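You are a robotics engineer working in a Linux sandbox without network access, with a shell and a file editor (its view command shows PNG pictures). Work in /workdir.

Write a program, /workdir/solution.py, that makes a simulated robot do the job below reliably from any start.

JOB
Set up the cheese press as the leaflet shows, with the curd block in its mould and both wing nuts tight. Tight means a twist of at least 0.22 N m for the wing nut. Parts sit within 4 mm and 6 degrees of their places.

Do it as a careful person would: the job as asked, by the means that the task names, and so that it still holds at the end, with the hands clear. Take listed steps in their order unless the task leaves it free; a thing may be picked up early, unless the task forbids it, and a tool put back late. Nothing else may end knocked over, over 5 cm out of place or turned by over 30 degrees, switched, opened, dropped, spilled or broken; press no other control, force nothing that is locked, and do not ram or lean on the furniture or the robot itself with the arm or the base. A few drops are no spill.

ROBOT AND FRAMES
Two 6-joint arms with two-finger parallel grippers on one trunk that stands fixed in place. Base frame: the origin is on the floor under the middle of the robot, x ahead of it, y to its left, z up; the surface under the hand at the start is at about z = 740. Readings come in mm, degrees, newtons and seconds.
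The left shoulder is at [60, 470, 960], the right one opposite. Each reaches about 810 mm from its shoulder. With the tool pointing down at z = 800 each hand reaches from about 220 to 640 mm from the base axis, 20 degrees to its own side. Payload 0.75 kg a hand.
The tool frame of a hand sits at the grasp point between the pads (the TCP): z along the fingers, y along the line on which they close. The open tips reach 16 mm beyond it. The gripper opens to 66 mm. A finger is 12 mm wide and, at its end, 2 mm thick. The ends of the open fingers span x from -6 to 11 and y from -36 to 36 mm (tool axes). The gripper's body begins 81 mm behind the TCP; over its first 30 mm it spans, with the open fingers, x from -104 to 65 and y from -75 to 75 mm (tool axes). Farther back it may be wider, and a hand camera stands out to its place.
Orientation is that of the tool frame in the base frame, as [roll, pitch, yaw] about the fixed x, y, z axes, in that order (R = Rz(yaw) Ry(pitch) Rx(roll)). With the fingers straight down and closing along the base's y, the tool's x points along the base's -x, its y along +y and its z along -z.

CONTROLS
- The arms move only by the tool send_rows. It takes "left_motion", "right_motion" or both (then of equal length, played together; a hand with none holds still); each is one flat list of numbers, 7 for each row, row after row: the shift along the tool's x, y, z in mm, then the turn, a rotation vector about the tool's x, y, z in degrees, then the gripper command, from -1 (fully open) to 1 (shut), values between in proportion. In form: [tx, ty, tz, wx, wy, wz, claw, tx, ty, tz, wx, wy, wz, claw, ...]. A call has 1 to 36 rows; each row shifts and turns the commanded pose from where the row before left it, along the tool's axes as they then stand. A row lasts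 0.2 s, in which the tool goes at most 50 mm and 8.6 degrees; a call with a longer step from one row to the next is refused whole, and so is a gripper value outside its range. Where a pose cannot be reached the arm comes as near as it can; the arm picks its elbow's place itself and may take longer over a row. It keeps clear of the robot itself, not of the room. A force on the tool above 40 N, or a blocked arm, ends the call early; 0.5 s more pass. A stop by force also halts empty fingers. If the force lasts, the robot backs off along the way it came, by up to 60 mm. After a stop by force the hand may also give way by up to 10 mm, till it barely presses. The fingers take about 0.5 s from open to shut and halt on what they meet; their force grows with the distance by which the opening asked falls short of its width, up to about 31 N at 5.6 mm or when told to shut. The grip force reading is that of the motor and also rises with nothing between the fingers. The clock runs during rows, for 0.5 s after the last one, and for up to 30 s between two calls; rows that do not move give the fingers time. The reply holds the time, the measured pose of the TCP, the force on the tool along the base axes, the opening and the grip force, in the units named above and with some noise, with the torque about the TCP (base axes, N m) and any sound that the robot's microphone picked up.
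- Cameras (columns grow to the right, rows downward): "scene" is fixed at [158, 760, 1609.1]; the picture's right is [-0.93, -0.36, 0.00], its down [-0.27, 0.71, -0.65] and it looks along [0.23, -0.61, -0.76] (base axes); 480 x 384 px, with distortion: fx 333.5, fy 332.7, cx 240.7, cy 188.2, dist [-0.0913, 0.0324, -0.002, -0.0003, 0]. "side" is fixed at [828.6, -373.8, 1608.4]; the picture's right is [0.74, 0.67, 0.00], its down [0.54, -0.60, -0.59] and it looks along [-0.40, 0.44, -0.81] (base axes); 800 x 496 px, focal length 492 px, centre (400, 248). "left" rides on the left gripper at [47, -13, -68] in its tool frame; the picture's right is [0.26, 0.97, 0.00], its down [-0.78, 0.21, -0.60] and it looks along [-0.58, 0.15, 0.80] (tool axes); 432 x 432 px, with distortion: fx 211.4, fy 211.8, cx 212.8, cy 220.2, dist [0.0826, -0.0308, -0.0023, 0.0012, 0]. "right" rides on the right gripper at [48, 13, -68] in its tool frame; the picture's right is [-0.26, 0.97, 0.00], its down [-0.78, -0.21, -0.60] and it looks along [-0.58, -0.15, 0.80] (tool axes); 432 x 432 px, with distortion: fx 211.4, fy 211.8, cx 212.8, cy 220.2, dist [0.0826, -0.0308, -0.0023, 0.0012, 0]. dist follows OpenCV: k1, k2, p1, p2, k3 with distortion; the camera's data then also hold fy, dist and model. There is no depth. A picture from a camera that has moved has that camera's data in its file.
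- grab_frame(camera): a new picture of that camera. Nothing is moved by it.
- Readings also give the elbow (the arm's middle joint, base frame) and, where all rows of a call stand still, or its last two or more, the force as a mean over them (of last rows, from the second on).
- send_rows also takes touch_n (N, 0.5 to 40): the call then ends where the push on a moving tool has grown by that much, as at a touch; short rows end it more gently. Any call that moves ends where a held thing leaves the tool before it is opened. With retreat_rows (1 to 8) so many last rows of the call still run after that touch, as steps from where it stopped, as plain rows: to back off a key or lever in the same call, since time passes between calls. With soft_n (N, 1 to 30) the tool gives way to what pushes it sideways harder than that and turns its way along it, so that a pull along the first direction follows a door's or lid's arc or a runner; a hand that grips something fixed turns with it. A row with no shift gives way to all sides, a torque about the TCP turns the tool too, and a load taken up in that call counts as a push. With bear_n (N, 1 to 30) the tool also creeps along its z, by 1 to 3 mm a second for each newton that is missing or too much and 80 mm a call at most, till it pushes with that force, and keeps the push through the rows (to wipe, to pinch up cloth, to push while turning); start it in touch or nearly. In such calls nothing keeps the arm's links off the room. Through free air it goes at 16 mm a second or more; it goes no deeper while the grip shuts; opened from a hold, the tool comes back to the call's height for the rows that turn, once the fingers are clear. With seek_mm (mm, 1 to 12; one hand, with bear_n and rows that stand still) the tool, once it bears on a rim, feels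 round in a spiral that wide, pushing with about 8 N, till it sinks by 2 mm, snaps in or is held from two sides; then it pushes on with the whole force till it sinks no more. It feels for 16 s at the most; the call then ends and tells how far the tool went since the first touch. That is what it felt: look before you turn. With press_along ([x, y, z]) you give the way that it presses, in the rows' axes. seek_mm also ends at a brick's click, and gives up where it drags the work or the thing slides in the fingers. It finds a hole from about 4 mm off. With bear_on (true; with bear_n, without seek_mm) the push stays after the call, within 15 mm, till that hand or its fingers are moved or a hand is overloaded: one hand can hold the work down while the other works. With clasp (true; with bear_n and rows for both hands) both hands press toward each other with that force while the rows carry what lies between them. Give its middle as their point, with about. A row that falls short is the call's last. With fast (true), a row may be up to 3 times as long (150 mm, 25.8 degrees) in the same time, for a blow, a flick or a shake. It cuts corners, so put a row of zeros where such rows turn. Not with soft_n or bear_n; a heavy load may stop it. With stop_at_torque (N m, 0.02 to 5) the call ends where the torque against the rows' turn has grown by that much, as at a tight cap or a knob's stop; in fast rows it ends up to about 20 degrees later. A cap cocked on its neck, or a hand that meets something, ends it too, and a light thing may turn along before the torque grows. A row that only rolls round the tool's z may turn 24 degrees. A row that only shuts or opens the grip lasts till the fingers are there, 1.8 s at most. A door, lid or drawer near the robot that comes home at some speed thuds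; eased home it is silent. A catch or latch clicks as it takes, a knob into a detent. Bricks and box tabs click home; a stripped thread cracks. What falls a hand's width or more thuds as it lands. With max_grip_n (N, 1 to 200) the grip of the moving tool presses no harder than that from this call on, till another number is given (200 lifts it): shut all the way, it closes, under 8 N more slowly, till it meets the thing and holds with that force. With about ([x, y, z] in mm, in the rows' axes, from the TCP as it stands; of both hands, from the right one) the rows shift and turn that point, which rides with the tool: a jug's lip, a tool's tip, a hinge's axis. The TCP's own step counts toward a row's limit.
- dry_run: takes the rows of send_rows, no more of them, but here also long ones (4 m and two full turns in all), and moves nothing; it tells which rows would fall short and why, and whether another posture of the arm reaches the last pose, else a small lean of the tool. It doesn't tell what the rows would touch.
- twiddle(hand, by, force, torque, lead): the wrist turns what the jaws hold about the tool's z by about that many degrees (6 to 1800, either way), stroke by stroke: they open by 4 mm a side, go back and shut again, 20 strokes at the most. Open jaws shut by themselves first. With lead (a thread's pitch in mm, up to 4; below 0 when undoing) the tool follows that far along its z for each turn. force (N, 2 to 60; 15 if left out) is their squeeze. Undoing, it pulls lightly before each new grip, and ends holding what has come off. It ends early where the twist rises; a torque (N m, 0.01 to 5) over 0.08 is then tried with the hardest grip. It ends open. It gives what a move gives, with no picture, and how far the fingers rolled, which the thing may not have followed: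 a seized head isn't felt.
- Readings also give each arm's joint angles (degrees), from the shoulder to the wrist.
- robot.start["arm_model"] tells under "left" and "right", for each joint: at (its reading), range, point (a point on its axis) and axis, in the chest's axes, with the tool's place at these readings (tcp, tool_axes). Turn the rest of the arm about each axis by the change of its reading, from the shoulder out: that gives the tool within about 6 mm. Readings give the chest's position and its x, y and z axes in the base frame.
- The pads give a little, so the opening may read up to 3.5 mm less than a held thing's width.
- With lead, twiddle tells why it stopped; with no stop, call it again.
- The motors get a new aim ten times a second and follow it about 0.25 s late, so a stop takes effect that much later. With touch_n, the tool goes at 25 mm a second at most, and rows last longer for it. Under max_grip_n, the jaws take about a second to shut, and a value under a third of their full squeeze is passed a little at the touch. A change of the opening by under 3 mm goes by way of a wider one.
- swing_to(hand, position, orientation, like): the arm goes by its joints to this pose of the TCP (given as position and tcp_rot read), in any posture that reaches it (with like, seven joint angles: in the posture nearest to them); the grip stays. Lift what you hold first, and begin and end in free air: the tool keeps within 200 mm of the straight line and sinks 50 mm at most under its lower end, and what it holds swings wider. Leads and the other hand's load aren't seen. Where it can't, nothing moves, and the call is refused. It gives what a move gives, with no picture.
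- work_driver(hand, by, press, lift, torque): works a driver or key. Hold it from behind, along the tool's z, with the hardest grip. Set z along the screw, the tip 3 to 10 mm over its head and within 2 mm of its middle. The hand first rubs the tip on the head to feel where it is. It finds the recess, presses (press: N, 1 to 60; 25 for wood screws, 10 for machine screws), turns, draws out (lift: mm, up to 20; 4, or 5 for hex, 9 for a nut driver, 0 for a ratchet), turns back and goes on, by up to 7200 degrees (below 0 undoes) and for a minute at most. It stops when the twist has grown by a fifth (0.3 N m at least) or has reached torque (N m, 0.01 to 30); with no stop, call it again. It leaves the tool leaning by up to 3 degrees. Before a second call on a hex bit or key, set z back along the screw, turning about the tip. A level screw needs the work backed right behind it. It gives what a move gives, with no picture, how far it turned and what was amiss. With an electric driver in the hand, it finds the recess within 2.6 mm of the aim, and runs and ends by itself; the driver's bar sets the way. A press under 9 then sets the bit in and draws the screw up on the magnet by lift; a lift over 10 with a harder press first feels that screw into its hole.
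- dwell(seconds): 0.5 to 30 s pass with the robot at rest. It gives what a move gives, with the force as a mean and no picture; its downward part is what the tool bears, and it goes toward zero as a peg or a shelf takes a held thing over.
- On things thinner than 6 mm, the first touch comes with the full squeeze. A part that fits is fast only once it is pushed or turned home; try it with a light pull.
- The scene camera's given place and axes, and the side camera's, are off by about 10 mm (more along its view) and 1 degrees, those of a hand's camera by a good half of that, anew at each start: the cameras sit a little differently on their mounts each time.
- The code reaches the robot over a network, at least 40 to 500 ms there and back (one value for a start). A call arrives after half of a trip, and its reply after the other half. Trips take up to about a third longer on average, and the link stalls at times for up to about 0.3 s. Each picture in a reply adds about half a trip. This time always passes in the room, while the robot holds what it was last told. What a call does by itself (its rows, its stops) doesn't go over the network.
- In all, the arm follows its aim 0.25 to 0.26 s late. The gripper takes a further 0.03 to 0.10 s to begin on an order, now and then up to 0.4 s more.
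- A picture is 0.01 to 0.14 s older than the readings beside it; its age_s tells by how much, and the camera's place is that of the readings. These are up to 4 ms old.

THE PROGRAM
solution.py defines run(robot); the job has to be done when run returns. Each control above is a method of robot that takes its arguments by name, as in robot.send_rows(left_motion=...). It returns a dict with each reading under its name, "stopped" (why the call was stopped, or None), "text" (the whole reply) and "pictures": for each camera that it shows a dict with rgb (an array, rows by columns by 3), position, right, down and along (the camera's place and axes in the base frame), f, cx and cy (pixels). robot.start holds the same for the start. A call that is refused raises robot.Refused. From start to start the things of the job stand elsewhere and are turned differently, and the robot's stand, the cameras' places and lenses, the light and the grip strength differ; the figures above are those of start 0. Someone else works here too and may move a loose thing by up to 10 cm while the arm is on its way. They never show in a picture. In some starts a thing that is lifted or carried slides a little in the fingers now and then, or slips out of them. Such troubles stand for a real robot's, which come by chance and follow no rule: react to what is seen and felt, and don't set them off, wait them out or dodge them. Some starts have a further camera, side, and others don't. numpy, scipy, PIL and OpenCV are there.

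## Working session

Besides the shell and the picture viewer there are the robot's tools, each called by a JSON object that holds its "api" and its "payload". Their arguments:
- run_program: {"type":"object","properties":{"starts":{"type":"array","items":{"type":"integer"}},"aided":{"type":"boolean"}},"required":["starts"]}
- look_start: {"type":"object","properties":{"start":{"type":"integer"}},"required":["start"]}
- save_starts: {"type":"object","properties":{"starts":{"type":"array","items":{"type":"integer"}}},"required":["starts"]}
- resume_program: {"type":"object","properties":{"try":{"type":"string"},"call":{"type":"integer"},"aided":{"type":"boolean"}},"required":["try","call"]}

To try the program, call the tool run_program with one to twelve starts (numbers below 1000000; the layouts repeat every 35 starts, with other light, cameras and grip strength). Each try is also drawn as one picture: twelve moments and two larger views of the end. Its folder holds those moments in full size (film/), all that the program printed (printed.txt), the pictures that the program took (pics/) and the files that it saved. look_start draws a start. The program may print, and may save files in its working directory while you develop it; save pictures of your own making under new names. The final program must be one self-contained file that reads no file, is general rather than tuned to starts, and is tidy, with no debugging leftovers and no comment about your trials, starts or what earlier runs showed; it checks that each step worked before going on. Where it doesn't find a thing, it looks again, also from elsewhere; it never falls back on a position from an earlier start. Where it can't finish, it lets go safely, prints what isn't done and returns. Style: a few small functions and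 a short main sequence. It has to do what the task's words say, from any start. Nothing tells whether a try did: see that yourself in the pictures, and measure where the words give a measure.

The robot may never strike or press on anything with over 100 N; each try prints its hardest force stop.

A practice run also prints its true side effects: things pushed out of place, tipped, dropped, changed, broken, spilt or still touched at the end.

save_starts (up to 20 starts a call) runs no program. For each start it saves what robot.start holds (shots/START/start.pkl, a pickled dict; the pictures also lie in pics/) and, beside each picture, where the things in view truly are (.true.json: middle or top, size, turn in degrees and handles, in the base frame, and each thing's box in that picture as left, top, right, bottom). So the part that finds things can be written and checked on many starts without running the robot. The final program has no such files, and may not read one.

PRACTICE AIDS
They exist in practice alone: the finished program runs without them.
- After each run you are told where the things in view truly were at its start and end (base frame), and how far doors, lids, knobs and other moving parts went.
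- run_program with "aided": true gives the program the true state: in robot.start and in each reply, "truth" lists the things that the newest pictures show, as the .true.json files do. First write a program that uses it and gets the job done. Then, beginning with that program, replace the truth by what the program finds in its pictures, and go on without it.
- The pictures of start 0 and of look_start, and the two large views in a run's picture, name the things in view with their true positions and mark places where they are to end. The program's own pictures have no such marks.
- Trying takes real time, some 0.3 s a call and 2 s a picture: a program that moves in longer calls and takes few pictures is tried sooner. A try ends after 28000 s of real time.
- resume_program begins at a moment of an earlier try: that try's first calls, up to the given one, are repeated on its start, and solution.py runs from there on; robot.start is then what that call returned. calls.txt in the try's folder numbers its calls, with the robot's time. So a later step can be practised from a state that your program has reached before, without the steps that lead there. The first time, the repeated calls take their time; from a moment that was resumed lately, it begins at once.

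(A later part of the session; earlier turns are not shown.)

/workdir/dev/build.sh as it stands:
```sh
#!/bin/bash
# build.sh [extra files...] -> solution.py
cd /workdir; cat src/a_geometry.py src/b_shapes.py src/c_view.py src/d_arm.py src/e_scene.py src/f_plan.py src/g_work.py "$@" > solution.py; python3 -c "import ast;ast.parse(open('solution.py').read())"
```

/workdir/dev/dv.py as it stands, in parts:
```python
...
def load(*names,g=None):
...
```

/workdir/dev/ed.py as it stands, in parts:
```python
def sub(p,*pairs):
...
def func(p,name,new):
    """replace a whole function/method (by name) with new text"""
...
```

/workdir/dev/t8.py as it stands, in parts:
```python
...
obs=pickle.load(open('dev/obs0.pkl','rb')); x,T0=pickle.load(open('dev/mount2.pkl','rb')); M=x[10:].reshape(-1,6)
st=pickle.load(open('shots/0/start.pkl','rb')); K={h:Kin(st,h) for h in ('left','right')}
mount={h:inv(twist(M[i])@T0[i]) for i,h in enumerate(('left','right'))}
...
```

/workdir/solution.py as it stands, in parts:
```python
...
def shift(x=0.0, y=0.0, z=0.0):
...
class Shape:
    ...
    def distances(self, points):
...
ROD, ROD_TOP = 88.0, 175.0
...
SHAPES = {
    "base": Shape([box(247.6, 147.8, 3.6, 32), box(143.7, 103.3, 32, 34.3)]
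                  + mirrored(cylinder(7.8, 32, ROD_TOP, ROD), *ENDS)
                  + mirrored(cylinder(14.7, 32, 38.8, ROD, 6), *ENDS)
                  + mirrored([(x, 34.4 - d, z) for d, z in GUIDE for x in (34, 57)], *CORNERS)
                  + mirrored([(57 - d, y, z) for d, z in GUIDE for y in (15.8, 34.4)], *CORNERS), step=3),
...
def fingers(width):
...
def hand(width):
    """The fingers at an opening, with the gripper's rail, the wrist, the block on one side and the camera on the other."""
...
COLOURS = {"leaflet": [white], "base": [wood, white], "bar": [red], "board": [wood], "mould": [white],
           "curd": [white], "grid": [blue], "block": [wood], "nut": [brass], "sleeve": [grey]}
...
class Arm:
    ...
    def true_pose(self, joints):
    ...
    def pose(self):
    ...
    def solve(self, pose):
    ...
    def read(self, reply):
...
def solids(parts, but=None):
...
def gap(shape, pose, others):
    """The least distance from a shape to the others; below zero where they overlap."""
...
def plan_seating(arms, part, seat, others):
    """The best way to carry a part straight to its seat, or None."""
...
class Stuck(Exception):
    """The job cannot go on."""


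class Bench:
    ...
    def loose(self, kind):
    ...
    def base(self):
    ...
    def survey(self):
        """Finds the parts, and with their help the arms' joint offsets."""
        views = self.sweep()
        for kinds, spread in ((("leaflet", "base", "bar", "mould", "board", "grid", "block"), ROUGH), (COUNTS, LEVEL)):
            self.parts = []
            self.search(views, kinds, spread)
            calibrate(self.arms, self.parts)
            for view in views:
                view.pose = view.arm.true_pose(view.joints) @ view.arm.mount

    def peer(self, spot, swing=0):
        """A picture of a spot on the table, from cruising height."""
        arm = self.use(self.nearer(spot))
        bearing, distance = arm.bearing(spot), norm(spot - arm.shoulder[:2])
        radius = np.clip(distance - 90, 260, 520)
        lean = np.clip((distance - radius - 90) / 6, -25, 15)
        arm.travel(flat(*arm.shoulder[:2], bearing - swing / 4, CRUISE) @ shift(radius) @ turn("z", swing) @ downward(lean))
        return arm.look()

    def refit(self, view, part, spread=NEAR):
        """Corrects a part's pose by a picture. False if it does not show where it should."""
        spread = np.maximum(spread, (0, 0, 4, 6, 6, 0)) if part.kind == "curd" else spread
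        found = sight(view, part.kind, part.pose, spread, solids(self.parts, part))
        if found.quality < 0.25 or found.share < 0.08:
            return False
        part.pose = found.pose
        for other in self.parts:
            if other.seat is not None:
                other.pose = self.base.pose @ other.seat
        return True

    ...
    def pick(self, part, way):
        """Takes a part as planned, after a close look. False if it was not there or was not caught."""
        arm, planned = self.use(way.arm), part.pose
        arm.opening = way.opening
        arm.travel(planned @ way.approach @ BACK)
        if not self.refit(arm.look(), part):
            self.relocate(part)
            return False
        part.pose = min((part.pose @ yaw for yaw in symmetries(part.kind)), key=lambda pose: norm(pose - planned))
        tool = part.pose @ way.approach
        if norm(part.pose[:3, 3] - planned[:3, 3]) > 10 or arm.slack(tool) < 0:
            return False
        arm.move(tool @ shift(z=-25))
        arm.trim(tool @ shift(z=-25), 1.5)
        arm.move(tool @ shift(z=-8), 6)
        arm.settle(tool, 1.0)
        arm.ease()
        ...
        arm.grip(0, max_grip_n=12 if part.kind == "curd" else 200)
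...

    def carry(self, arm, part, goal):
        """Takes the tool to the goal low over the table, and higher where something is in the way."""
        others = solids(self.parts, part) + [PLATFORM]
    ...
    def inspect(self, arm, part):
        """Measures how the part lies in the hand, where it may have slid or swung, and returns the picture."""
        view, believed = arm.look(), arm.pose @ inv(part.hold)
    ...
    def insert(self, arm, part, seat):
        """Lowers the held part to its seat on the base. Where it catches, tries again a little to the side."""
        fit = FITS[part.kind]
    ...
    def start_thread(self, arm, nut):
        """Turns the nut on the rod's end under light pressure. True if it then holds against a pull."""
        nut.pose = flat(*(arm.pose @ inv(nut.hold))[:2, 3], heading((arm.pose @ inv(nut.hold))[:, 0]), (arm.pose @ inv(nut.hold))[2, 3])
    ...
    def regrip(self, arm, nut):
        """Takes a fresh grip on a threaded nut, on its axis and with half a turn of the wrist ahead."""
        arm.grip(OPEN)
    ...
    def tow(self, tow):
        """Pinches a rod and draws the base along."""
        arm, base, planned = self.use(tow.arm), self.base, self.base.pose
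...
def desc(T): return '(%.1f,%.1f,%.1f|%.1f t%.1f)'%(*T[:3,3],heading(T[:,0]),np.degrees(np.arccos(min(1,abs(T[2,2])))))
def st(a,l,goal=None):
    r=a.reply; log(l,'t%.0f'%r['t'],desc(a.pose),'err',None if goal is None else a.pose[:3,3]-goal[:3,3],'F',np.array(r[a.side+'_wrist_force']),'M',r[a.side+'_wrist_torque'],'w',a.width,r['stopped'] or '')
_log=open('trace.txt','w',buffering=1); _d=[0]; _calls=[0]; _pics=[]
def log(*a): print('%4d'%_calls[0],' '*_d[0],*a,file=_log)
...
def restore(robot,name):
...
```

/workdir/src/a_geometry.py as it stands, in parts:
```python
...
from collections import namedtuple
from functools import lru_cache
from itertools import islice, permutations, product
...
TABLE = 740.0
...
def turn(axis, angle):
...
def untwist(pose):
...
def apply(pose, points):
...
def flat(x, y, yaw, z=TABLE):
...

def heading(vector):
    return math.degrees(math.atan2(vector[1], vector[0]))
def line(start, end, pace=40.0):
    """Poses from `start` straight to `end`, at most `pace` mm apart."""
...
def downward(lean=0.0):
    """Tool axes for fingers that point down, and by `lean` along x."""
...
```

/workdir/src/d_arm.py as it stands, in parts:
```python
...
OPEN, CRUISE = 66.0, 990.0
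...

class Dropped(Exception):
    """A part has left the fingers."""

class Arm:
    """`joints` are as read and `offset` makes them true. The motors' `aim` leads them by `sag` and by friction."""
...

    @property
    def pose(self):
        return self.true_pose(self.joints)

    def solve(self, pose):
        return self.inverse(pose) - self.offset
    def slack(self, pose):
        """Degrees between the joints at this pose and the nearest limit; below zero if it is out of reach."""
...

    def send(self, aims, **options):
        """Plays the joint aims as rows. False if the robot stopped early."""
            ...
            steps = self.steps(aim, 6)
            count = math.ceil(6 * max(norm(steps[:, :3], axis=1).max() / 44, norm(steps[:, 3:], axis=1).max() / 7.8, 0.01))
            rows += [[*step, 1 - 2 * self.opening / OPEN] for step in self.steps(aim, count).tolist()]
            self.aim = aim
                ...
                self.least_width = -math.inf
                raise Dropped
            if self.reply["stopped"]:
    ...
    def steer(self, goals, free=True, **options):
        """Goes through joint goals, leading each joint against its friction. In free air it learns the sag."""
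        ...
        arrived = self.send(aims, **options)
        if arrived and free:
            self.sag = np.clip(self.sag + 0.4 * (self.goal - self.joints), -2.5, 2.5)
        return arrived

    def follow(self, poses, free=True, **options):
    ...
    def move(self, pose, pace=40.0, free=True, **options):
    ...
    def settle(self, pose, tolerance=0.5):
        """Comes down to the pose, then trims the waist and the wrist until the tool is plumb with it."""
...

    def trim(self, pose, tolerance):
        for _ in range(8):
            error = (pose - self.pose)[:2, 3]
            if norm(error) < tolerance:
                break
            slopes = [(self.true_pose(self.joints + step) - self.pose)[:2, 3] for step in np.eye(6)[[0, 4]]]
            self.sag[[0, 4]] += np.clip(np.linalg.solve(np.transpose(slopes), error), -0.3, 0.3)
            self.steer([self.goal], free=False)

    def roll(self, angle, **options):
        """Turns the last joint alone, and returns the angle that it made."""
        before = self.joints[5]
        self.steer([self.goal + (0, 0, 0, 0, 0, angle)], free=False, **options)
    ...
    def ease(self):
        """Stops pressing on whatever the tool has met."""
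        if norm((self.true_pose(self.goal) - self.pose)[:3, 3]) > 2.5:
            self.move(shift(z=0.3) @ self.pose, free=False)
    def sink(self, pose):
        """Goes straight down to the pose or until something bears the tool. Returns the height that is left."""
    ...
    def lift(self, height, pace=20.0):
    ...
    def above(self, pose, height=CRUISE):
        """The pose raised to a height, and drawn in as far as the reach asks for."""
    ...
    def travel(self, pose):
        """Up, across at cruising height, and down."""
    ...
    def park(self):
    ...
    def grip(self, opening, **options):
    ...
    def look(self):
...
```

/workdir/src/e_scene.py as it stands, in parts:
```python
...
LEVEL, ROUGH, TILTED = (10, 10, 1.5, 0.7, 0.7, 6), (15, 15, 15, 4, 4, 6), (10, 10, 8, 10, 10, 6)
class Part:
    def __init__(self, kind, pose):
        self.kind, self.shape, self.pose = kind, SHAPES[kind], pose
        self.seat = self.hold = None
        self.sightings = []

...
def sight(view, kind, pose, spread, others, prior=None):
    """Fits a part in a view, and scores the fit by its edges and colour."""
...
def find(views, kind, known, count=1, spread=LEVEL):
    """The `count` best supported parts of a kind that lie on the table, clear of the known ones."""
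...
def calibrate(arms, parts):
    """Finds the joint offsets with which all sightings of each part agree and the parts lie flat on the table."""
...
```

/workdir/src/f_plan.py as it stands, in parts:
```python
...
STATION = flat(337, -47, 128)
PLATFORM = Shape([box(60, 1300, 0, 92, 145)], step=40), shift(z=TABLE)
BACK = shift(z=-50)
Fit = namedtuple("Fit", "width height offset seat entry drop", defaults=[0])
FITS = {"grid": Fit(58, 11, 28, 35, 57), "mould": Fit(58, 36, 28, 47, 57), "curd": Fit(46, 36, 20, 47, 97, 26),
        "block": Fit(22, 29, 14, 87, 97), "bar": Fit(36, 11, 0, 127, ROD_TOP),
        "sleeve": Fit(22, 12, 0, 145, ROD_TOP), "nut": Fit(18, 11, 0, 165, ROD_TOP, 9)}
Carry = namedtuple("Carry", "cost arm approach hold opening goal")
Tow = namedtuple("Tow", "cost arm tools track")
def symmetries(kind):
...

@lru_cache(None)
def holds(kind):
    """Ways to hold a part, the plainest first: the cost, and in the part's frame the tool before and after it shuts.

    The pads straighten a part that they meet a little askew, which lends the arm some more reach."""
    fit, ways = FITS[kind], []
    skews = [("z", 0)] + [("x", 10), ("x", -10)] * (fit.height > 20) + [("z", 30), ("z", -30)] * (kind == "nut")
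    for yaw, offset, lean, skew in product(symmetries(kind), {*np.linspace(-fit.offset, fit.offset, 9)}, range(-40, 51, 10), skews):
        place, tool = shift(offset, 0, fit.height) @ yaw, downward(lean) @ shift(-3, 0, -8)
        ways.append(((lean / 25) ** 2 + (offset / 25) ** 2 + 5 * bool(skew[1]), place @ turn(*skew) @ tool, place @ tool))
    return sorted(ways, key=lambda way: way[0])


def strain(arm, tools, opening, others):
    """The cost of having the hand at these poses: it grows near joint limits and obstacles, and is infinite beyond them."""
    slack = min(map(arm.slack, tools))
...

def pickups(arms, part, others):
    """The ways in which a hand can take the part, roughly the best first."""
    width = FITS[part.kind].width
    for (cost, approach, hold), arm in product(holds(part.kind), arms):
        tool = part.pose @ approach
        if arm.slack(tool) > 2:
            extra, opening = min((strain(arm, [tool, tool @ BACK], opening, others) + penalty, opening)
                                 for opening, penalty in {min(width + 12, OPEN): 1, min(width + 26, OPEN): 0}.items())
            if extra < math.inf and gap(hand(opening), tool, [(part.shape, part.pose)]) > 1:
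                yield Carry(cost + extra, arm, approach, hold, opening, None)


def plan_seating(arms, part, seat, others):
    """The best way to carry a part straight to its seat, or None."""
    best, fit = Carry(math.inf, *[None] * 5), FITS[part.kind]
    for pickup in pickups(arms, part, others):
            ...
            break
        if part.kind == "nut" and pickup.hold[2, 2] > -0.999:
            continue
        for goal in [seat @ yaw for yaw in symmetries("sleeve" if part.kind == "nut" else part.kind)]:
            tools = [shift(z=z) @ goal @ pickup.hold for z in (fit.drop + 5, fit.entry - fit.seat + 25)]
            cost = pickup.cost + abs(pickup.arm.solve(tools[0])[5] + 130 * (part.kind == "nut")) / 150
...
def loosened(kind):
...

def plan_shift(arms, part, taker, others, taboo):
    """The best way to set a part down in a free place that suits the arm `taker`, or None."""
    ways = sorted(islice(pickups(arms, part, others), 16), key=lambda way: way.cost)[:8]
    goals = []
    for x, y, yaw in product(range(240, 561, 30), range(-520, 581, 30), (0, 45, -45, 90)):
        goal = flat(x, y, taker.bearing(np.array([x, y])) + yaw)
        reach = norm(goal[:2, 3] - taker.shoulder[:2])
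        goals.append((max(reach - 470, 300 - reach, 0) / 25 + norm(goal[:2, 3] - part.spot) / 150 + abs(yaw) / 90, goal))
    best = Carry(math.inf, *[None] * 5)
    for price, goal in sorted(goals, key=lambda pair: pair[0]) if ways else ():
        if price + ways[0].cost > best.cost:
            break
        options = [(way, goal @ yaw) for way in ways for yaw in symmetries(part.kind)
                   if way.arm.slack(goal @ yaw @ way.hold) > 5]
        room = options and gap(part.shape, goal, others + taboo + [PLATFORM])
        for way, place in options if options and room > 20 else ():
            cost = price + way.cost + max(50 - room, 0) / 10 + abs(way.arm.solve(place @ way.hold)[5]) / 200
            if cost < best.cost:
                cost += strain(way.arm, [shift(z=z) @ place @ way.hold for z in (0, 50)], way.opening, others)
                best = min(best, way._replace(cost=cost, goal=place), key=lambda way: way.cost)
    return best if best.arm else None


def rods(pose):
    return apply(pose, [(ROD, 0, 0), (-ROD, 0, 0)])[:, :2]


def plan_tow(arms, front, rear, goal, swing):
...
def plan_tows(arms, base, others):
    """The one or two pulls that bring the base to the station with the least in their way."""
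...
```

View /workdir/view/a.png

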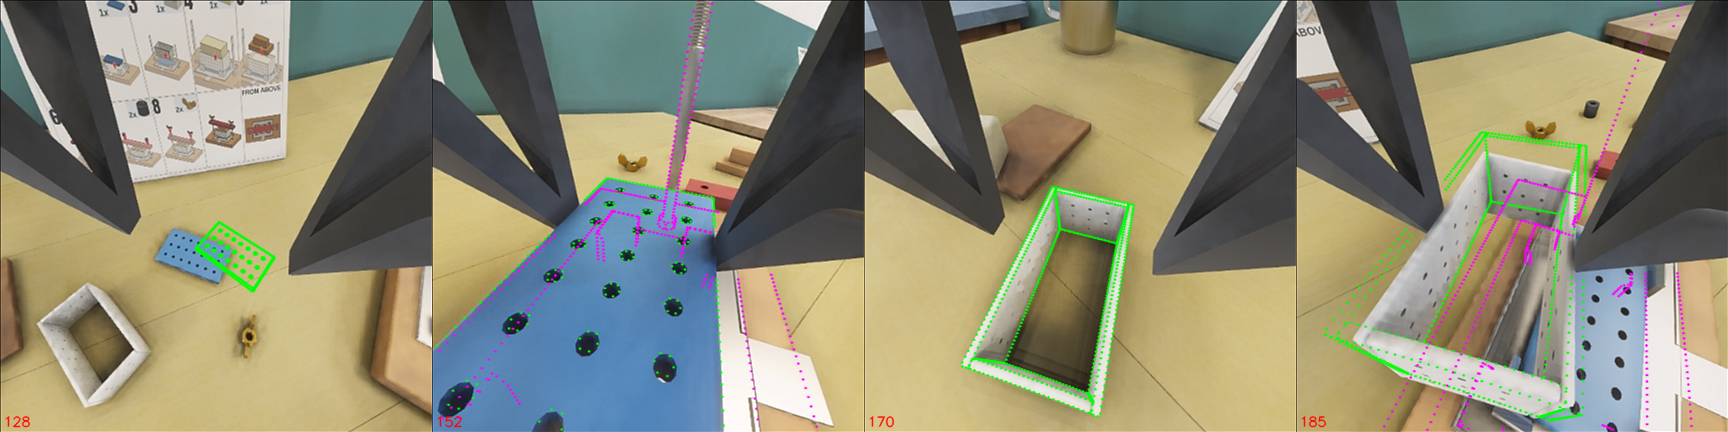

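```bash
cd /workdir && grep -E 'pick mould|insert L mould' runs/020*/trace.txt | head -2; cat dev/dv.py | head -12; cat > dev/c1.py <<'EOF'
import sys; sys.path.insert(0,'dev')
exec(open('solution.py').read().replace("open('trace.txt','w',buffering=1)","open('/dev/null','w')"))
class R: start=pickle.load(open('shots/0/start.pkl','rb'))
b=restore(R,'/tmp/s0_mould0.pkl'); a=b.arms[0]; print('sag',a.sag, desc(b.base.pose))
p=b.loose('mould')[0]; seat=b.base.pose@shift(0,0,47); w=plan_seating(b.arms,p,seat,solids(b.parts,p)); p.hold=w.hold
a.joints=a.solve(shift(z=25)@p.pose@w.hold); a.aim=a.goal=a.joints
def follow(poses,**k):
    Q=[a.joints]+[a.solve(x) for x in poses]
    for q0,q1 in zip(Q,Q[1:]):
        for k in (.5,1):
            t=a.true_pose(q0+k*(q1-q0)); o=solids(b.parts,p)
            print(desc(t),'%.0f %.0f'%(gap(p.shape,t@inv(p.hold),o),gap(hand(66),t,o)),end=' | ')
        print()
a.follow=follow
b.carry(a,p,shift(z=35)@w.goal@w.hold)
EOF
OMP_NUM_THREADS=1 python3 dev/c1.py
```

```text
 168   pick mould(448.6,366.7,740.1|28.6 t0.1) L0 c0.2 ->(331.0,-55.4,786.1|-51.5 t0.3)
 182   insert L mould(448.2,366.2,740.1|28.7 t0.5) (0.0,0.0,47.0|180.0 t0.0)
import pickle,glob,sys,time,json
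import numpy as np
np.set_printoptions(suppress=True,linewidth=200,precision=2)
def load(*names,g=None):
    for n in names: exec(compile(open(f'/workdir/src/{n}.py').read(),n,'exec'),g)
load('a_geometry','b_shapes','c_view',g=globals())
def mosaic(ims,n,f='/workdir/view/a.png'):
    ims=list(ims)
    while len(ims)%n: ims.append(ims[0]*0)
    cv2.imwrite(f,np.vstack([np.hstack(ims[i:i+n]) for i in range(0,len(ims),n)]))
def draw(v,items,size=432,zoom=False,label='',blind=True):
    P=[(v.outline(s,T)[1],c) for s,T,c in items]; c=np.array([215.5,215.5]); r=216
sag [-0.3 -0.7 -0.  -0.2 -1.  -0.2] (331.2,-55.6,739.1|128.5 t0.3)
(445.1,364.7,810.9|-151.4 t0.1) 36 56 | (445.1,364.7,812.6|-151.4 t0.1) 36 57 | 
(451.0,352.1,814.4|-154.0 t0.1) 49 59 | (456.3,339.2,816.2|-156.5 t0.1) 65 69 | 
(461.0,326.1,818.0|-159.0 t0.1) 59 80 | (465.1,312.6,819.8|-161.5 t0.1) 52 85 | 
(468.6,299.0,821.7|-164.0 t0.1) 47 79 | (471.5,285.1,823.5|-166.5 t0.1) 43 75 | 
(473.7,271.0,825.3|-169.0 t0.1) 38 72 | (475.4,256.8,827.2|-171.5 t0.1) 30 64 | 
(476.4,242.5,829.0|-174.0 t0.1) 26 62 | (476.7,228.1,830.9|-176.5 t0.1) 25 68 | 
(476.4,213.6,832.7|-179.0 t0.1) 25 72 | (475.5,199.1,834.5|178.5 t0.1) 27 71 | 
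(473.8,184.6,836.4|176.0 t0.2) 28 65 | (471.6,170.1,838.2|173.5 t0.2) 30 70 | 
(468.7,155.7,840.0|171.0 t0.2) 32 73 | (465.1,141.4,841.8|168.5 t0.2) 34 74 | 
(460.9,127.2,843.6|166.0 t0.2) 36 75 | (456.1,113.1,845.4|163.5 t0.2) 37 77 | 
(450.6,99.3,847.1|161.0 t0.2) 39 77 | (444.6,85.6,848.9|158.5 t0.2) 41 67 | 
(437.9,72.2,850.6|156.0 t0.2) 35 65 | (430.6,59.1,852.3|153.5 t0.2) 37 64 | 
(422.8,46.1,860.0|151.0 t0.3) 42 60 | (414.3,33.7,867.7|148.5 t0.3) 39 57 | 
(405.3,21.5,867.7|146.0 t0.3) 28 51 | (395.7,9.7,867.7|143.5 t0.3) 28 36 | 
(385.7,-1.7,867.7|141.0 t0.3) 28 40 | (375.1,-12.8,867.7|138.5 t0.3) 28 33 | 
(364.1,-23.3,866.4|136.0 t0.3) 26 28 | (352.6,-33.4,865.0|133.5 t0.3) 25 26 | 
(340.6,-43.0,865.1|131.0 t0.3) 25 26 | (328.3,-52.1,865.0|128.5 t0.3) 25 26 | 
(328.3,-52.1,865.0|128.5 t0.3) 25 26 | (328.3,-52.1,865.0|128.5 t0.3) 25 26 | 
```

```bash
cd /workdir && stat -c '%y %n' runs/008*/log.pkl runs/01[3-9]*/trace.txt runs/02*/trace.txt /tmp/s0*.pkl | cut -c12-19,36-; for r in 013 014 017 019 020; do tail -1 runs/$r*/calls.txt; done; stat -c '%w %n' runs/01[3-9]*/trace.txt runs/02*/trace.txt runs/008*/log.pkl| cut -c12-19,36-; nproc; uptime
```

```text
18:52:29 runs/008_start12/log.pkl
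18:52:24 runs/008_start16/log.pkl
18:52:48 runs/008_start18/log.pkl
18:52:22 runs/008_start19/log.pkl
18:52:49 runs/008_start20/log.pkl
18:52:44 runs/008_start29/log.pkl
18:52:49 runs/008_start4/log.pkl
18:52:33 runs/008_start7/log.pkl
19:43:36 runs/013_start0/trace.txt
19:59:25 runs/014_start0/trace.txt
20:02:37 runs/015_start0/trace.txt
20:02:38 runs/015_start4/trace.txt
20:24:22 runs/016_start0/trace.txt
20:41:02 runs/017_start0/trace.txt
20:57:42 runs/018_start0/trace.txt
21:29:28 runs/019_start0/trace.txt
21:50:23 runs/020_start0/trace.txt
21:48:49 /tmp/s0_grid0.pkl
21:49:43 /tmp/s0_mould0.pkl
21:16:25 /tmp/s0a.pkl
21:29:28 /tmp/s0b.pkl
20:24:22 /tmp/s0c.pkl
304 451.1 s grab_frame
440 627.5 s send_rows
321 526.9 s send_rows
661 1131.4 s send_rows
232 376.8 s grab_frame
19:39:12 runs/013_start0/trace.txt
19:46:00 runs/014_start0/trace.txt
20:02:37 runs/015_start0/trace.txt
20:02:38 runs/015_start4/trace.txt
20:07:24 runs/016_start0/trace.txt
20:29:41 runs/017_start0/trace.txt
20:53:38 runs/018_start0/trace.txt
21:01:04 runs/019_start0/trace.txt
21:47:17 runs/020_start0/trace.txt
18:52:29 runs/008_start12/log.pkl
18:52:24 runs/008_start16/log.pkl
18:52:48 runs/008_start18/log.pkl
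18:52:22 runs/008_start19/log.pkl
18:52:49 runs/008_start20/log.pkl
18:52:44 runs/008_start29/log.pkl
18:52:49 runs/008_start4/log.pkl
18:52:33 runs/008_start7/log.pkl
2
 21:53:06 up  3:40,  0 users,  load average: 0.01, 0.02, 0.00
```

```bash
cd /workdir
cat > /tmp/p.py <<'EOF'
import sys; sys.path.insert(0,'dev')
from ed import *
sub('d_arm.py','''class Dropped(Exception):
    """A part has left the fingers."""''','''class Mishap(Exception):
    """Something went otherwise than planned. The step is tried again after a fresh look."""''',
'''            count = math.ceil(6 * max(norm(steps[:, :3], axis=1).max() / 44, norm(steps[:, 3:], axis=1).max() / 7.8, 0.01))
            rows += [[*step, 1 - 2 * self.opening / OPEN] for step in self.steps(aim, count).tolist()]''',
'''            count = math.ceil(6 * max(norm(steps[:, :3], axis=1).max() / 44, norm(steps[:, 3:], axis=1).max() / pace, 0.01))
            rows += [[*step, 1 - 2 * self.opening / OPEN] for step in self.steps(aim, count).round(9).tolist()]''',
'def send(self, aims, **options):','def send(self, aims, pace=7.8, **options):',
'raise Dropped','raise Mishap("the part has left the fingers")',
'''        if arrived and free:
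            self.sag = np.clip(self.sag + 0.4 * (self.goal - self.joints), -2.5, 2.5)
        return arrived
''','''        if free:
            self.sag = np.clip(self.sag + 0.4 * np.clip(self.goal - self.joints, -1, 1), -2.5, 2.5)
            if not arrived or self.lag > 18:
                raise Mishap("the arm was held up")
        return arrived
''','''    def solve(self, pose):''','''    @property
    def lag(self):
        return norm((self.true_pose(self.goal) - self.pose)[:3, 3])

    def solve(self, pose):''','if norm((self.true_pose(self.goal) - self.pose)[:3, 3]) > 2.5:','if self.lag > 2.5:',
'''    def trim(self, pose, tolerance):
        for _ in range(8):
            error = (pose - self.pose)[:2, 3]
            if norm(error) < tolerance:
                break
''','''    def trim(self, pose, tolerance):
        sag = self.sag.copy()
        for _ in range(7):
            error = (pose - self.pose)[:2, 3]
            if norm(error) < tolerance:
                return
''','''            self.steer([self.goal], free=False)

    def roll''','''            self.steer([self.goal], free=False)
        if norm(error) > 2:
            self.sag = sag

    def roll''')
func('f_plan.py','holds','''
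@lru_cache(None)
def holds(kind):
    """Ways to hold a part, the plainest first: the cost, and in the part's frame the tool before and after it shuts.

    Meeting a part askew lends the arm some more reach: the pads straighten a tall part, and a nut may be held anyhow."""
    fit, ways, plain = FITS[kind], [], np.eye(4)
    skews = [(0, plain, plain)] + [(5, turn("x", angle), plain) for angle in (10, -10) if fit.height > 20]
    if kind == "nut":
        skews += [(4, skew, skew) for skew in (turn("z", 25), turn("z", -25))] + [(6, *[shift(z=7) @ turn("z", 90)] * 2)]
    for offset, lean, (cost, before, after) in product({*np.linspace(-fit.offset, fit.offset, 9)}, range(-50, 51, 10), skews):
        place, tool = shift(offset, 0, fit.height), downward(lean) @ shift(-3, 0, -8)
        ways.append((cost + (lean / 25) ** 2 + (offset / 25) ** 2, place @ before @ tool, place @ after @ tool))
    return sorted(ways, key=lambda way: way[0])
''')
func('f_plan.py','pickups','''
def pickups(arms, part, others):
    """The ways in which a hand can take the part, roughly the best first."""
    for (cost, approach, hold), yaw, arm in product(holds(part.kind), symmetries(part.kind), arms):
        tool, width = part.pose @ yaw @ approach, FITS[part.kind].width + 28 * (abs(hold[0, 1]) > 0.9)
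        if arm.slack(tool) > 2:
            extra, opening = min((strain(arm, [tool, tool @ BACK], opening, others) + penalty, opening)
                                 for opening, penalty in {min(width + 12, OPEN): 1, min(width + 26, OPEN): 0}.items())
            if extra < math.inf and gap(hand(opening), tool, [(part.shape, part.pose)]) > 1:
                yield Carry(cost + extra, arm, part.pose @ yaw, approach, hold, opening, None)
''')
sub('f_plan.py','"cost arm approach hold opening goal")','"cost arm source approach hold opening goal", defaults=[None] * 6)','Carry(math.inf, *[None] * 5)','Carry(math.inf)',
'if part.kind == "nut" and pickup.hold[2, 2] > -0.999:','if part.kind == "nut" and (pickup.hold[2, 2] > -0.999 or abs(pickup.hold[0, 1]) > 0.9):',
'(fit.drop + 5, fit.entry - fit.seat + 25)','(fit.drop + 5, fit.entry - fit.seat + 40)',
'''        goals.append((max(reach - 470, 300 - reach, 0) / 25 +''','''        goals.append((max(reach - 470, 300 - reach, 0) / 25 + 20 * (reach > 575) +''',
'''def rods(pose):''','''def plan_pull(arms, part, others):
    """The arm, and the pose at which its shut fingertips lie behind a far part or else on it."""
    pulls = []
    for arm, along, beyond, lean in product(arms, (0, 0.4, -0.4, 0.75, -0.75), (22, 10, -8), range(20, 51, 5)):
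        spot = apply(part.pose, (along * part.shape.corners[:, 0].max(), 0, 0))[:2]
        ray = flat(*spot, arm.bearing(spot))
        edge = (part.shape.distances(apply(inv(part.pose) @ ray, np.outer(range(130), (1, 0, 0)) + (0, 0, 6))) < 0).sum()
        tool = ray @ shift(edge + beyond, 0, 3) @ downward(lean) @ shift(-9, 0, -15)
        if arm.slack(tool) > 1.5:
            pull = shift(*-PULL * ray[:3, 0])
            cost = strain(arm, [tool, shift(z=60) @ tool, pull @ tool], 0, others) + 3 * abs(along) + lean / 15 + 3 * (beyond < 0)
            cost += max(5 - gap(part.shape, pull @ part.pose, others), 0) / 3 - beyond / 15
            pulls.append((cost, arm, tool, pull))
    return min((pull for pull in pulls if pull[0] < math.inf), key=lambda pull: pull[0], default=None)


def rods(pose):''','BACK = shift(z=-50)','BACK, PULL = shift(z=-50), 75')
EOF
python3 /tmp/p.py
cat > src/g_work.py <<'EOF'

# ---------------------------------------------------------------- the work

LOOKOUTS = ((290, 450, 15, 0), (300, 220, 0, -10), (280, 40, -10, 0), (420, 60, -45, 10), (460, 200, 0, 0), (480, 400, -15, -10))
LATTICE = [np.array((x, y * side)) for side in (-1, 1) for y in (90, 270, 450) for x in (660, 490, 320)]
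COUNTS = {kind: 1 + (kind in ("sleeve", "nut")) for kind in COLOURS}
NEAR, HELD = (6, 6, 0.7, 0.7, 0.7, 5), (3, 0.4, 3, 0.7, 5, 0.7)
STANDING, SEATED, THREADED = (3, 3, 2, 0.5, 0.5, 1.5), (3, 3, 3, 2, 2, 2), (1.5, 1.5, 1, 0.2, 0.2, 10)
PITCH, TIGHT = 1.25, 0.34


class Stuck(Exception):
    """The job cannot go on."""


class Bench:
    def __init__(self, robot):
        self.robot, self.parts = robot, []
        self.arms = [Arm(robot, side) for side in ("left", "right")]
        self.busy = self.arms[0]

    def use(self, arm):
        if arm is not self.busy:
            self.busy.park()
        self.busy = arm
        return arm

    def nearer(self, spot):
        return min(self.arms, key=lambda arm: norm(arm.shoulder[:2] - spot))

    def loose(self, *kinds):
        return [part for part in self.parts if part.kind in kinds and part.seat is None]

    @property
    def base(self):
        return self.loose("base")[0]

    def place(self, part, pose):
        """Notes where a part is; what is seated goes with the base."""
        part.pose = min((pose @ yaw for yaw in symmetries(part.kind)), key=lambda pose: norm(pose - part.pose))
        for other in self.parts:
            if other.seat is not None:
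                other.pose = self.base.pose @ other.seat

    # ------------------------------------------------------------ looking

    def peer(self, spot, swing=0):
        """A picture of a spot on the table, from cruising height."""
        arm = self.use(self.nearer(spot))
        bearing, distance = arm.bearing(spot), norm(spot - arm.shoulder[:2])
        radius = np.clip(distance - 90, 260, 520)
        lean = np.clip((distance - radius - 90) / 6, -25, 15)
        arm.travel(arm.above(flat(*arm.shoulder[:2], bearing - swing / 4) @ shift(radius) @ turn("z", swing) @ downward(lean)))
        return arm.look()

    def refit(self, view, part, spread=NEAR):
        """Corrects a part's pose by a picture. False if it does not show where it should."""
        spread = np.maximum(spread, (0, 0, 4, 6, 6, 0)) if part.kind == "curd" else spread
        found = sight(view, part.kind, part.pose, spread, solids(self.parts, part))
        if found.quality < 0.25 or found.share < 0.08:
            return False
        self.place(part, found.pose)
        return True

    def relocate(self, part):
        """Looks for a part where it was believed to be, then round about, then all over the table."""
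        views = [self.peer(part.spot)]
        if self.refit(views[0], part, LEVEL):
            return
        known = [other for other in self.parts if other is not part and (other.seat is None or part.kind != "base")]
        for spot, swing in [(part.spot, 40), (part.spot, -40)] + [(spot, swing) for swing in (0, 35) for spot in LATTICE]:
            views.append(self.peer(spot, swing))
            for found in find(views[-2:], part.kind, known):
                return self.place(part, found.pose)
        raise Stuck(f"the {part.kind} cannot be found")

    def inspect(self, arm, part):
        """Measures how the part lies in the hand, where it may have slid or swung, and returns the picture."""
        view, believed = arm.look(), arm.pose @ inv(part.hold)
        pads = arm.pose @ shift(3, 0, 8)
        starts = [shift(z=-slide) @ pads @ turn("y", swing) @ inv(pads) @ believed
                  for slide in np.arange(-3, part.shape.corners[:, 2].max() / 2.5 + 3, 3) for swing in (0, 7, -7, 15, -15)]
        found = max((view.fit(part.shape, start, HELD) for start in starts),
                    key=lambda found: found.quality - norm(untwist(inv(believed) @ found.pose)) / 200)
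        part.pose, part.hold = found.pose, inv(found.pose) @ arm.pose
        if found.quality < 0.3 or norm(untwist(inv(believed) @ found.pose)[3:]) > 12:
            raise Mishap(f"the {part.kind} has shifted in the fingers")
        return view

    # ------------------------------------------------------------ handling

    def pick(self, part, way):
        """Takes a part as planned, after a close look."""
        arm, part.pose = self.use(way.arm), way.source
        arm.opening = way.opening
        arm.travel(way.source @ way.approach @ BACK)
        part.doubtful = not self.refit(arm.look(), part)
        tool = part.pose @ way.approach
        if part.doubtful or norm(part.spot - way.source[:2, 3]) > 10 or arm.slack(tool) < 0:
            raise Mishap(f"the {part.kind} is not where it was")
        part.doubtful = True
        arm.move(tool @ shift(z=-27))
        arm.trim(tool @ shift(z=-27), 1.5)
        arm.move(tool @ shift(z=-8), 6)
        if arm.sink(tool) > 4.5:
            raise Mishap(f"the fingers do not get round the {part.kind}")
        arm.ease()
        hold = way.hold @ shift(*(inv(tool) @ arm.pose)[:3, 3] * (1, 0, 1))
        arm.grip(0, max_grip_n=12 if part.kind == "curd" else 200)
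        if not FITS[part.kind].width - 5 < arm.width < FITS[part.kind].width + (32 if abs(hold[0, 1]) > 0.3 else 3):
            arm.grip(way.opening)
            raise Mishap(f"the {part.kind} was not caught")
        part.hold, arm.least_width = hold, min(arm.width, FITS[part.kind].width) - 5
        arm.lift(30, 12)

    def carry(self, arm, part, goal):
        """Takes the tool to the goal low over the table, and higher where something is in the way."""
        others = solids(self.parts, part) + [PLATFORM]

        def clear(tool):
            pose = tool @ inv(part.hold)
            return (apply(pose, part.shape.corners)[:, 2].min() > TABLE + 25 and gap(hand(loosened(part.kind)), tool, others) > 16
                    and min(gap(part.shape, shift(z=-slide) @ pose, others) for slide in (0, 22)) > 16)

        change = arm.solve(goal) - arm.joints
        path = [arm.true_pose(arm.joints + k * change) for k in np.linspace(0, 1, 2 + int(max(abs(change) / (3, 5, 5, 8, 8, 8))))]
        heights = [next((z for z in np.arange(tool[2, 3], CRUISE, 12) if clear(arm.above(tool, z))), CRUISE) for tool in path]
        path = [arm.above(tool, max(heights[max(i - 1, 0):i + 3])) for i, tool in enumerate(path)]
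        arm.follow(line(arm.pose, path[0], 25) + path[1:] + line(path[-1], goal, 25))

    def let_go(self, arm, part):
        part.pose, part.hold, arm.least_width = arm.pose @ inv(part.hold), None, -math.inf
        arm.ease()
        arm.grip(min(arm.width + 11, OPEN), max_grip_n=200)
        arm.lift(55)

    def put_down(self, arm, part, goal):
        self.carry(arm, part, shift(z=30) @ goal @ part.hold)
        arm.sink(shift(z=-3) @ goal @ part.hold)
        self.let_go(arm, part)
        part.pose = flat(*part.spot, heading(part.pose[:, 0]))
        part.doubtful = not self.refit(arm.look(), part)

    def recover(self):
        """After a mishap: sets down what the hand still holds, and looks for whatever may have moved."""
        arm = self.busy
        for part in self.parts:
            if part.hold is not None and arm.least_width > -math.inf:
                arm.lift(40)
                way = plan_spot(arm, part, solids(self.parts, part))
                if not way:
                    raise Stuck(f"there is no room for the {part.kind}")
                self.put_down(arm, part, way.goal)
            elif part.hold is not None:
                fallen = arm.pose @ inv(part.hold)
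                part.pose, part.hold = flat(*fallen[:2, 3], heading(fallen[:, 0])), None
                arm.grip(OPEN, max_grip_n=200)
        for part in self.parts:
            if part.doubtful:
                self.relocate(part)
                part.doubtful = False

    def insert(self, arm, part, seat):
        """Lowers the held part to its seat on the base. Where it catches, tries again a little to the side."""
        fit = FITS[part.kind]
        height = rise = fit.entry - fit.seat

        def tool(z, aside=(0, 0)):
            pose = shift(*aside, z) @ self.base.pose @ seat @ part.hold
            if arm.slack(pose) < -3:
                raise Mishap(f"the {part.kind} cannot reach its seat in this grip")
            return pose

        self.carry(arm, part, tool(rise + 40))
        self.base.doubtful, seen = True, self.refit(self.inspect(arm, part), self.base, STANDING)
        for attempt in range(16):
            aside = apply(turn("z", 137 * attempt), (0.6 * attempt ** 0.5, 0, 0))[:2]
            if height > rise - 6:
                arm.move(tool(rise + 16), 10)
                if not (seen := self.refit(self.inspect(arm, part), self.base, STANDING) or seen):
                    raise Mishap("the base is not where it was")
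                arm.settle(tool(rise + 4, aside))
            else:
                arm.move(tool(height + 4, 2 * aside), free=False)
            depth = rise + 10 - apply(part.hold, fingers(0)[0])[:, 2].min() if part.kind == "curd" else fit.drop
            height = depth - 1 + arm.sink(tool(depth - 1, aside))
            if height < depth + 4 and (part.kind != "nut" or self.start_thread(arm, part)):
                self.base.doubtful = False
                return
        raise Mishap(f"the {part.kind} does not go in")

    def is_seated(self, view, part, seat):
        self.refit(view, self.base, STANDING)
        goal = self.base.pose @ seat
        found = max((sight(view, part.kind, shift(z=z) @ goal, SEATED, solids(self.parts, part)) for z in (0, 6, 12)),
                    key=lambda found: found.quality)
        self.check = found.quality, found.share, untwist(inv(goal) @ found.pose)
        return True

    def start_thread(self, arm, nut):
        """Turns the nut on the rod's end under light pressure. True if it then holds against a pull."""
        start, nut.turned = upright(arm.pose @ inv(nut.hold)), 165 - arm.joints[5]
        arm.follow([start @ shift(z=-4 - PITCH * angle / 360) @ turn("z", -angle) @ nut.hold
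                    for angle in np.linspace(0, nut.turned, 36)[1:]], free=False)
        level = arm.pose
        arm.move(shift(z=7) @ level, free=False)
        held = arm.pose[2, 3] - level[2, 3] < 3.5
        arm.move(level, free=False)
        return held

    def regrip(self, arm, nut):
        """Takes a fresh grip on a threaded nut, on its axis and with half a turn of the wrist ahead."""
        def grasp():
            return min((nut.pose @ yaw @ shift(z=12) @ downward() @ shift(z=-8) for yaw in symmetries("nut")),
                       key=lambda pose: abs(arm.solve(pose)[5] + 85))

        self.use(arm).grip(OPEN)
        if norm((grasp() - arm.pose)[:3, 3]) > 15:
            arm.travel(grasp() @ shift(z=-35))
            self.sight_nut(arm.look(), nut)
        tool = grasp()
        arm.roll(arm.solve(tool)[5] - arm.goal[5], pace=22)
        if abs(arm.pose[2, 3] - tool[2, 3]) > 1.5 or norm((arm.pose - tool)[:2, 3]) > 2:
            arm.move(shift(z=7) @ tool, 10)
            arm.sink(shift(z=-0.5) @ tool)
        arm.trim(tool, 0.6)
        arm.grip(0)
        if not 13 < arm.width < 19.5:
            arm.grip(OPEN)
            arm.lift(35)
            raise Mishap("the nut was not caught by its hub")

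    def sight_nut(self, view, nut):
        found = max((sight(view, "nut", nut.pose @ turn("z", yaw), THREADED, solids(self.parts, nut)) for yaw in range(-75, 91, 15)),
                    key=lambda found: found.quality)
        if found.quality < 0.15:
            nut.seat, nut.doubtful = None, True
            raise Mishap("the nut is not on its rod")
        nut.pose = upright(found.pose)
        nut.seat = inv(self.base.pose) @ nut.pose

    def stroke(self, arm, nut, angle, **options):
        """Turns the gripped nut. Half a turn also shows where its axis is."""
        before, made = arm.pose, arm.roll(angle, **options)
        spot = (before + arm.pose)[:2, 3] / 2 if made > 150 else nut.spot
        nut.pose = flat(*spot, heading(nut.pose[:, 0]) - made, nut.pose[2, 3] - PITCH * made / 360)
        nut.seat, nut.turned = inv(self.base.pose) @ nut.pose, nut.turned + made

    def tow(self, tow):
        """Pinches a rod and draws the base along."""
        arm, base = self.use(tow.arm), self.base
        arm.opening = 40
        arm.travel(shift(z=85) @ tow.tools[0])
        base.doubtful, seen = True, self.refit(arm.look(), base)
        slip = min(rods(base.pose) - rods(tow.track[0])[0], key=norm)
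        if not seen or norm(slip) > 12:
            raise Mishap("the base is not where it was")
        tools = [shift(*slip * k) @ tool for k, tool in zip(np.linspace(1, 0, len(tow.tools)), tow.tools)]
        arm.settle(tools[0], 1.5)
        arm.grip(0)
        lead = np.zeros(3)
        for tool in tools[1:] + tools[-1:] * 2:
            if not 4 < arm.width < 11 or arm.slack(shift(*lead) @ tool) < 0 or not arm.follow([shift(*lead) @ tool], free=False):
                break
            lead += 0.6 * (tool[:3, 3] - arm.pose[:3, 3])
            lead *= min(1, 70 / (norm(lead) + 1e-9))
        arm.ease()
        self.place(base, tow.track[np.argmin([norm(tool[:3, 3] - arm.pose[:3, 3]) for tool in tools])])
        arm.grip(40)
        arm.lift(85)

    def draw_near(self, part):
        """Hooks a far part with the shut fingers and slides it toward the arm."""
        plan = plan_pull(self.arms, part, solids(self.parts, part))
        if not plan:
            raise Stuck(f"the {part.kind} is out of reach")
        _, arm, tool, pull = plan
        self.use(arm).opening, planned = 40, part.spot
        arm.travel(shift(z=60) @ tool)
        part.doubtful, seen = True, self.refit(arm.look(), part)
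        if not seen or norm(part.spot - planned) > 10:
            raise Mishap(f"the {part.kind} is not where it was")
        arm.grip(0)
        tool = shift(z=max(arm.sink(tool) - 4, 0)) @ tool
        arm.follow(line(tool, pull @ tool, 8), free=False)
        part.pose = pull @ part.pose
        arm.lift(50)
        arm.grip(OPEN)

    def move_aside(self, part, taker, taboo=()):
        """Sets a part down in a free place that suits the arm `taker`. False if no hand can take it."""
        way = plan_shift(self.arms, part, taker, solids(self.parts, part), [(SHAPES["base"], STATION), *taboo])
        if way:
            self.pick(part, way)
            self.put_down(way.arm, part, way.goal)
        return bool(way)

    def make_accessible(self, part, taker):
        """Moves the part to a handier place, or a neighbour out of the way of the fingers, or draws the part nearer."""
        neighbours = [other for other in self.loose(*FITS) if other is not part and gap(part.shape, part.pose, solids([other])) < 45]
        crowded = next(pickups(self.arms, part, solids(set(self.parts) - {part, *neighbours})), None)
        if not (self.move_aside(part, taker) or crowded and any(self.move_aside(other, self.nearer(other.spot)) for other in neighbours)):
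            self.draw_near(part)

    # ------------------------------------------------------------ steps, each true once it is done

    def survey(self):
        """Finds the parts, and with their help the arms' joint offsets."""
        views = []
        self.arms[1].park()
        for arm, (x, y, yaw, lean) in product(self.arms, LOOKOUTS):
            self.use(arm).travel(flat(x, y * arm.sign, yaw * arm.sign, CRUISE + 5) @ downward(lean))
            views.append(arm.look())
        for kinds, spread in ((("leaflet", "base", "bar", "mould", "board", "grid", "block"), ROUGH), (COUNTS, LEVEL)):
            self.parts = []
            for kind in kinds:
                self.parts += find(views, kind, self.parts, COUNTS[kind], spread)
            calibrate(self.arms, self.parts)
            for view in views:
                view.pose = view.arm.true_pose(view.joints) @ view.arm.mount
        for kind in ("base", "bar", "mould", "block", "curd", "sleeve", "nut"):
            while len(self.loose(kind)) < COUNTS[kind]:
                self.parts.append(Part(kind, flat(560, 300 if kind in ("mould", "curd") else -300, 0)))
                self.relocate(self.parts[-1])
        return True

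    def uncover_grid(self):
        """Takes the curd off the grid, where it may lie and even hide it."""
        curd = self.loose("curd")[0]
        if not self.loose("grid"):
            self.parts.append(Part("grid", flat(*curd.spot, heading(curd.pose[:, 0]))))
        grid = self.loose("grid")[0]
        if gap(curd.shape, curd.pose, solids([grid])) > 4:
            return True
        if not self.move_aside(curd, self.nearer(curd.spot)):
            self.draw_near(curd)
        grid.doubtful = True

    def fetch_base(self):
        """Brings the base to where the hands can stand upright over both rods."""
        if min(norm(ends - rods(STATION), axis=1).max() for ends in permutations(rods(self.base.pose))) < 13:
            return True
        tow, track, blocking = plan_tows(self.arms, self.base, [part for part in self.parts if part is not self.base and part.seat is None])
        if not any(self.move_aside(part, self.nearer(part.spot), track) for part in blocking):
            self.tow(tow)
            for part in blocking:
                part.doubtful = True

    def seated(self, kind, side=0):
        return next((part for part in self.parts if part.kind == kind and part.seat is not None
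                     and side * (part.spot - self.base.spot)[1] >= 0), None)

    def install(self, kind, side=0):
        """Seats a part: in the middle of the base, or on the rod to the left (1) or right (-1)."""
        if self.seated(kind, side):
            return True
        if norm(self.base.spot - STATION[:2, 3]) > 25 and not self.fetch_base():
            return False
        seat = self.base.pose @ shift(side * ROD * np.sign(self.base.pose[1, 0]), 0, FITS[kind].seat)
        ways = [(plan_seating(self.arms, part, seat, solids(self.parts, part)), part) for part in self.loose(kind)]
        way, part = min(ways, key=lambda pair: pair[0].cost if pair[0] else 100 + norm(pair[1].spot - seat[:2, 3]))
        if not way:
            return self.make_accessible(part, self.nearer(seat[:2, 3] if side < 0 else part.spot))
        arm, seat = way.arm, inv(self.base.pose) @ way.goal
        self.pick(part, way)
        self.insert(arm, part, seat)
        if kind == "nut":
            seat, part.arm = inv(self.base.pose) @ upright(arm.pose @ inv(part.hold)), arm
        self.let_go(arm, part)
        if kind == "nut" or self.is_seated(arm.look(), part, seat):
            part.seat, part.pose, part.doubtful = seat, self.base.pose @ seat, False

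    def run_down(self, side, angle):
        """Spins a nut on until it has made that angle or begins to bear."""
        if not self.install("nut", side):
            return False
        nut = self.seated("nut", side)
        while nut.turned < angle:
            self.regrip(nut.arm, nut)
            self.stroke(nut.arm, nut, min(180, angle + 1 - nut.turned), pace=14 if nut.turned < 1500 else 6, stop_at_torque=0.14)
            if nut.arm.reply["stopped"] and nut.turned > 1400:
                break
        return True

    def tighten(self, side):
        nut = self.seated("nut", side)
        arm, start = nut.arm, nut.turned
        while nut.turned < start + 1500:
            self.regrip(arm, nut)
            while arm.joints[5] < 110:
                self.stroke(arm, nut, 6, pace=3)
                if arm.reply[arm.side + "_wrist_torque"][2] > TIGHT:
                    arm.roll(arm.joints[5] - arm.goal[5])
                    arm.grip(OPEN)
                    arm.lift(40)
                    return True
        raise Stuck("the nut does not get tight")

    def persist(self, step, *arguments):
        for _ in range(16):
            try:
                self.recover()
                if step(*arguments):
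                    return
            except Mishap as mishap:
                print(f"Trying again: {mishap}.")
        raise Stuck("it went wrong too often")

    def withdraw(self):
        """Sets down what is held and takes the hands clear."""
        for part in self.parts:
            part.doubtful = False
        for action in (self.recover, lambda: self.busy.grip(OPEN, max_grip_n=200), self.busy.park):
            with suppress(Mishap, Stuck, self.robot.Refused):
                action()


def run(robot):
    bench = Bench(robot)
    steps = [("find the parts", bench.survey), ("uncover the grid", bench.uncover_grid), ("place the base", bench.fetch_base)]
    steps += [(f"fit the {kind}", bench.install, kind) for kind in ("grid", "mould", "curd", "block", "bar")]
    steps += [("fit the right sleeve", bench.install, "sleeve", -1), ("fit the left sleeve", bench.install, "sleeve", 1),
              ("screw on the right nut", bench.run_down, -1, 1900), ("screw on the left nut", bench.run_down, 1, 3000),
              ("tighten the left nut", bench.tighten, 1), ("tighten the right nut", bench.tighten, -1),
              ("check the left nut", bench.tighten, 1)]
    try:
        while steps:
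            bench.persist(*steps[0][1:])
            steps.pop(0)
        print("The press is set up.")
    except (Stuck, robot.Refused) as reason:
        print(f"Gave up: {reason}. Not done: {', '.join(step[0] for step in steps)}.")
    finally:
        bench.withdraw()
EOF
cat > /tmp/p.py <<'EOF'
import sys; sys.path.insert(0,'dev')
from ed import *
sub('a_geometry.py','from functools','from contextlib import suppress\nfrom functools','def heading(vector):','''def upright(pose):
    return flat(*pose[:2, 3], heading(pose[:, 0]), pose[2, 3])


def heading(vector):''')
sub('e_scene.py','''        self.seat = self.hold = None
        self.sightings = []''','''        self.seat = self.hold = None
        self.sightings, self.doubtful = [], False''')
func('f_plan.py','plan_shift','''
def plan_shift(arms, part, taker, others, taboo):
    """The best way to take a part to a free place that suits the arm `taker`, or None."""
    ways = sorted(islice(pickups(arms, part, others), 16), key=lambda way: way.cost)[:8]
    return plan_landing(ways, part, taker, others, taboo) if ways else None


def plan_landing(ways, part, taker, others, taboo):
    goals = []
    for x, y, yaw in product(range(240, 601, 30), range(-520, 581, 30), (0, 45, -45, 90)):
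        goal = flat(x, y, taker.bearing(np.array([x, y])) + yaw)
        reach = norm(goal[:2, 3] - taker.shoulder[:2])
        goals.append((max(reach - 470, 300 - reach, 0) / 25 + 20 * (reach > 575) + norm(goal[:2, 3] - part.spot) / 150 + abs(yaw) / 90, goal))
    best = Carry(math.inf)
    for price, goal in sorted(goals, key=lambda pair: pair[0]):
        if price + ways[0].cost > best.cost:
            break
        options = [(way, goal @ yaw) for way in ways for yaw in symmetries(part.kind)
                   if way.arm.slack(goal @ yaw @ way.hold) > 5]
        room = options and gap(part.shape, goal, others + taboo + [PLATFORM])
        for way, place in options if options and room > 20 else ():
            cost = price + way.cost + max(50 - room, 0) / 10 + abs(way.arm.solve(place @ way.hold)[5]) / 200
            if cost < best.cost:
                cost += strain(way.arm, [shift(z=z) @ place @ way.hold for z in (0, 50)], way.opening, others)
                best = min(best, way._replace(cost=cost, goal=place), key=lambda way: way.cost)
    return best if best.arm else None
''')
sub('g_work.py','way = plan_spot(arm, part, solids(self.parts, part))','way = plan_landing([Carry(0, arm, hold=part.hold, opening=loosened(part.kind))], part, arm, solids(self.parts, part), [])')
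EOF
python3 /tmp/p.py; dev/build.sh; wc -l solution.py
```

```text
1269 solution.py
```

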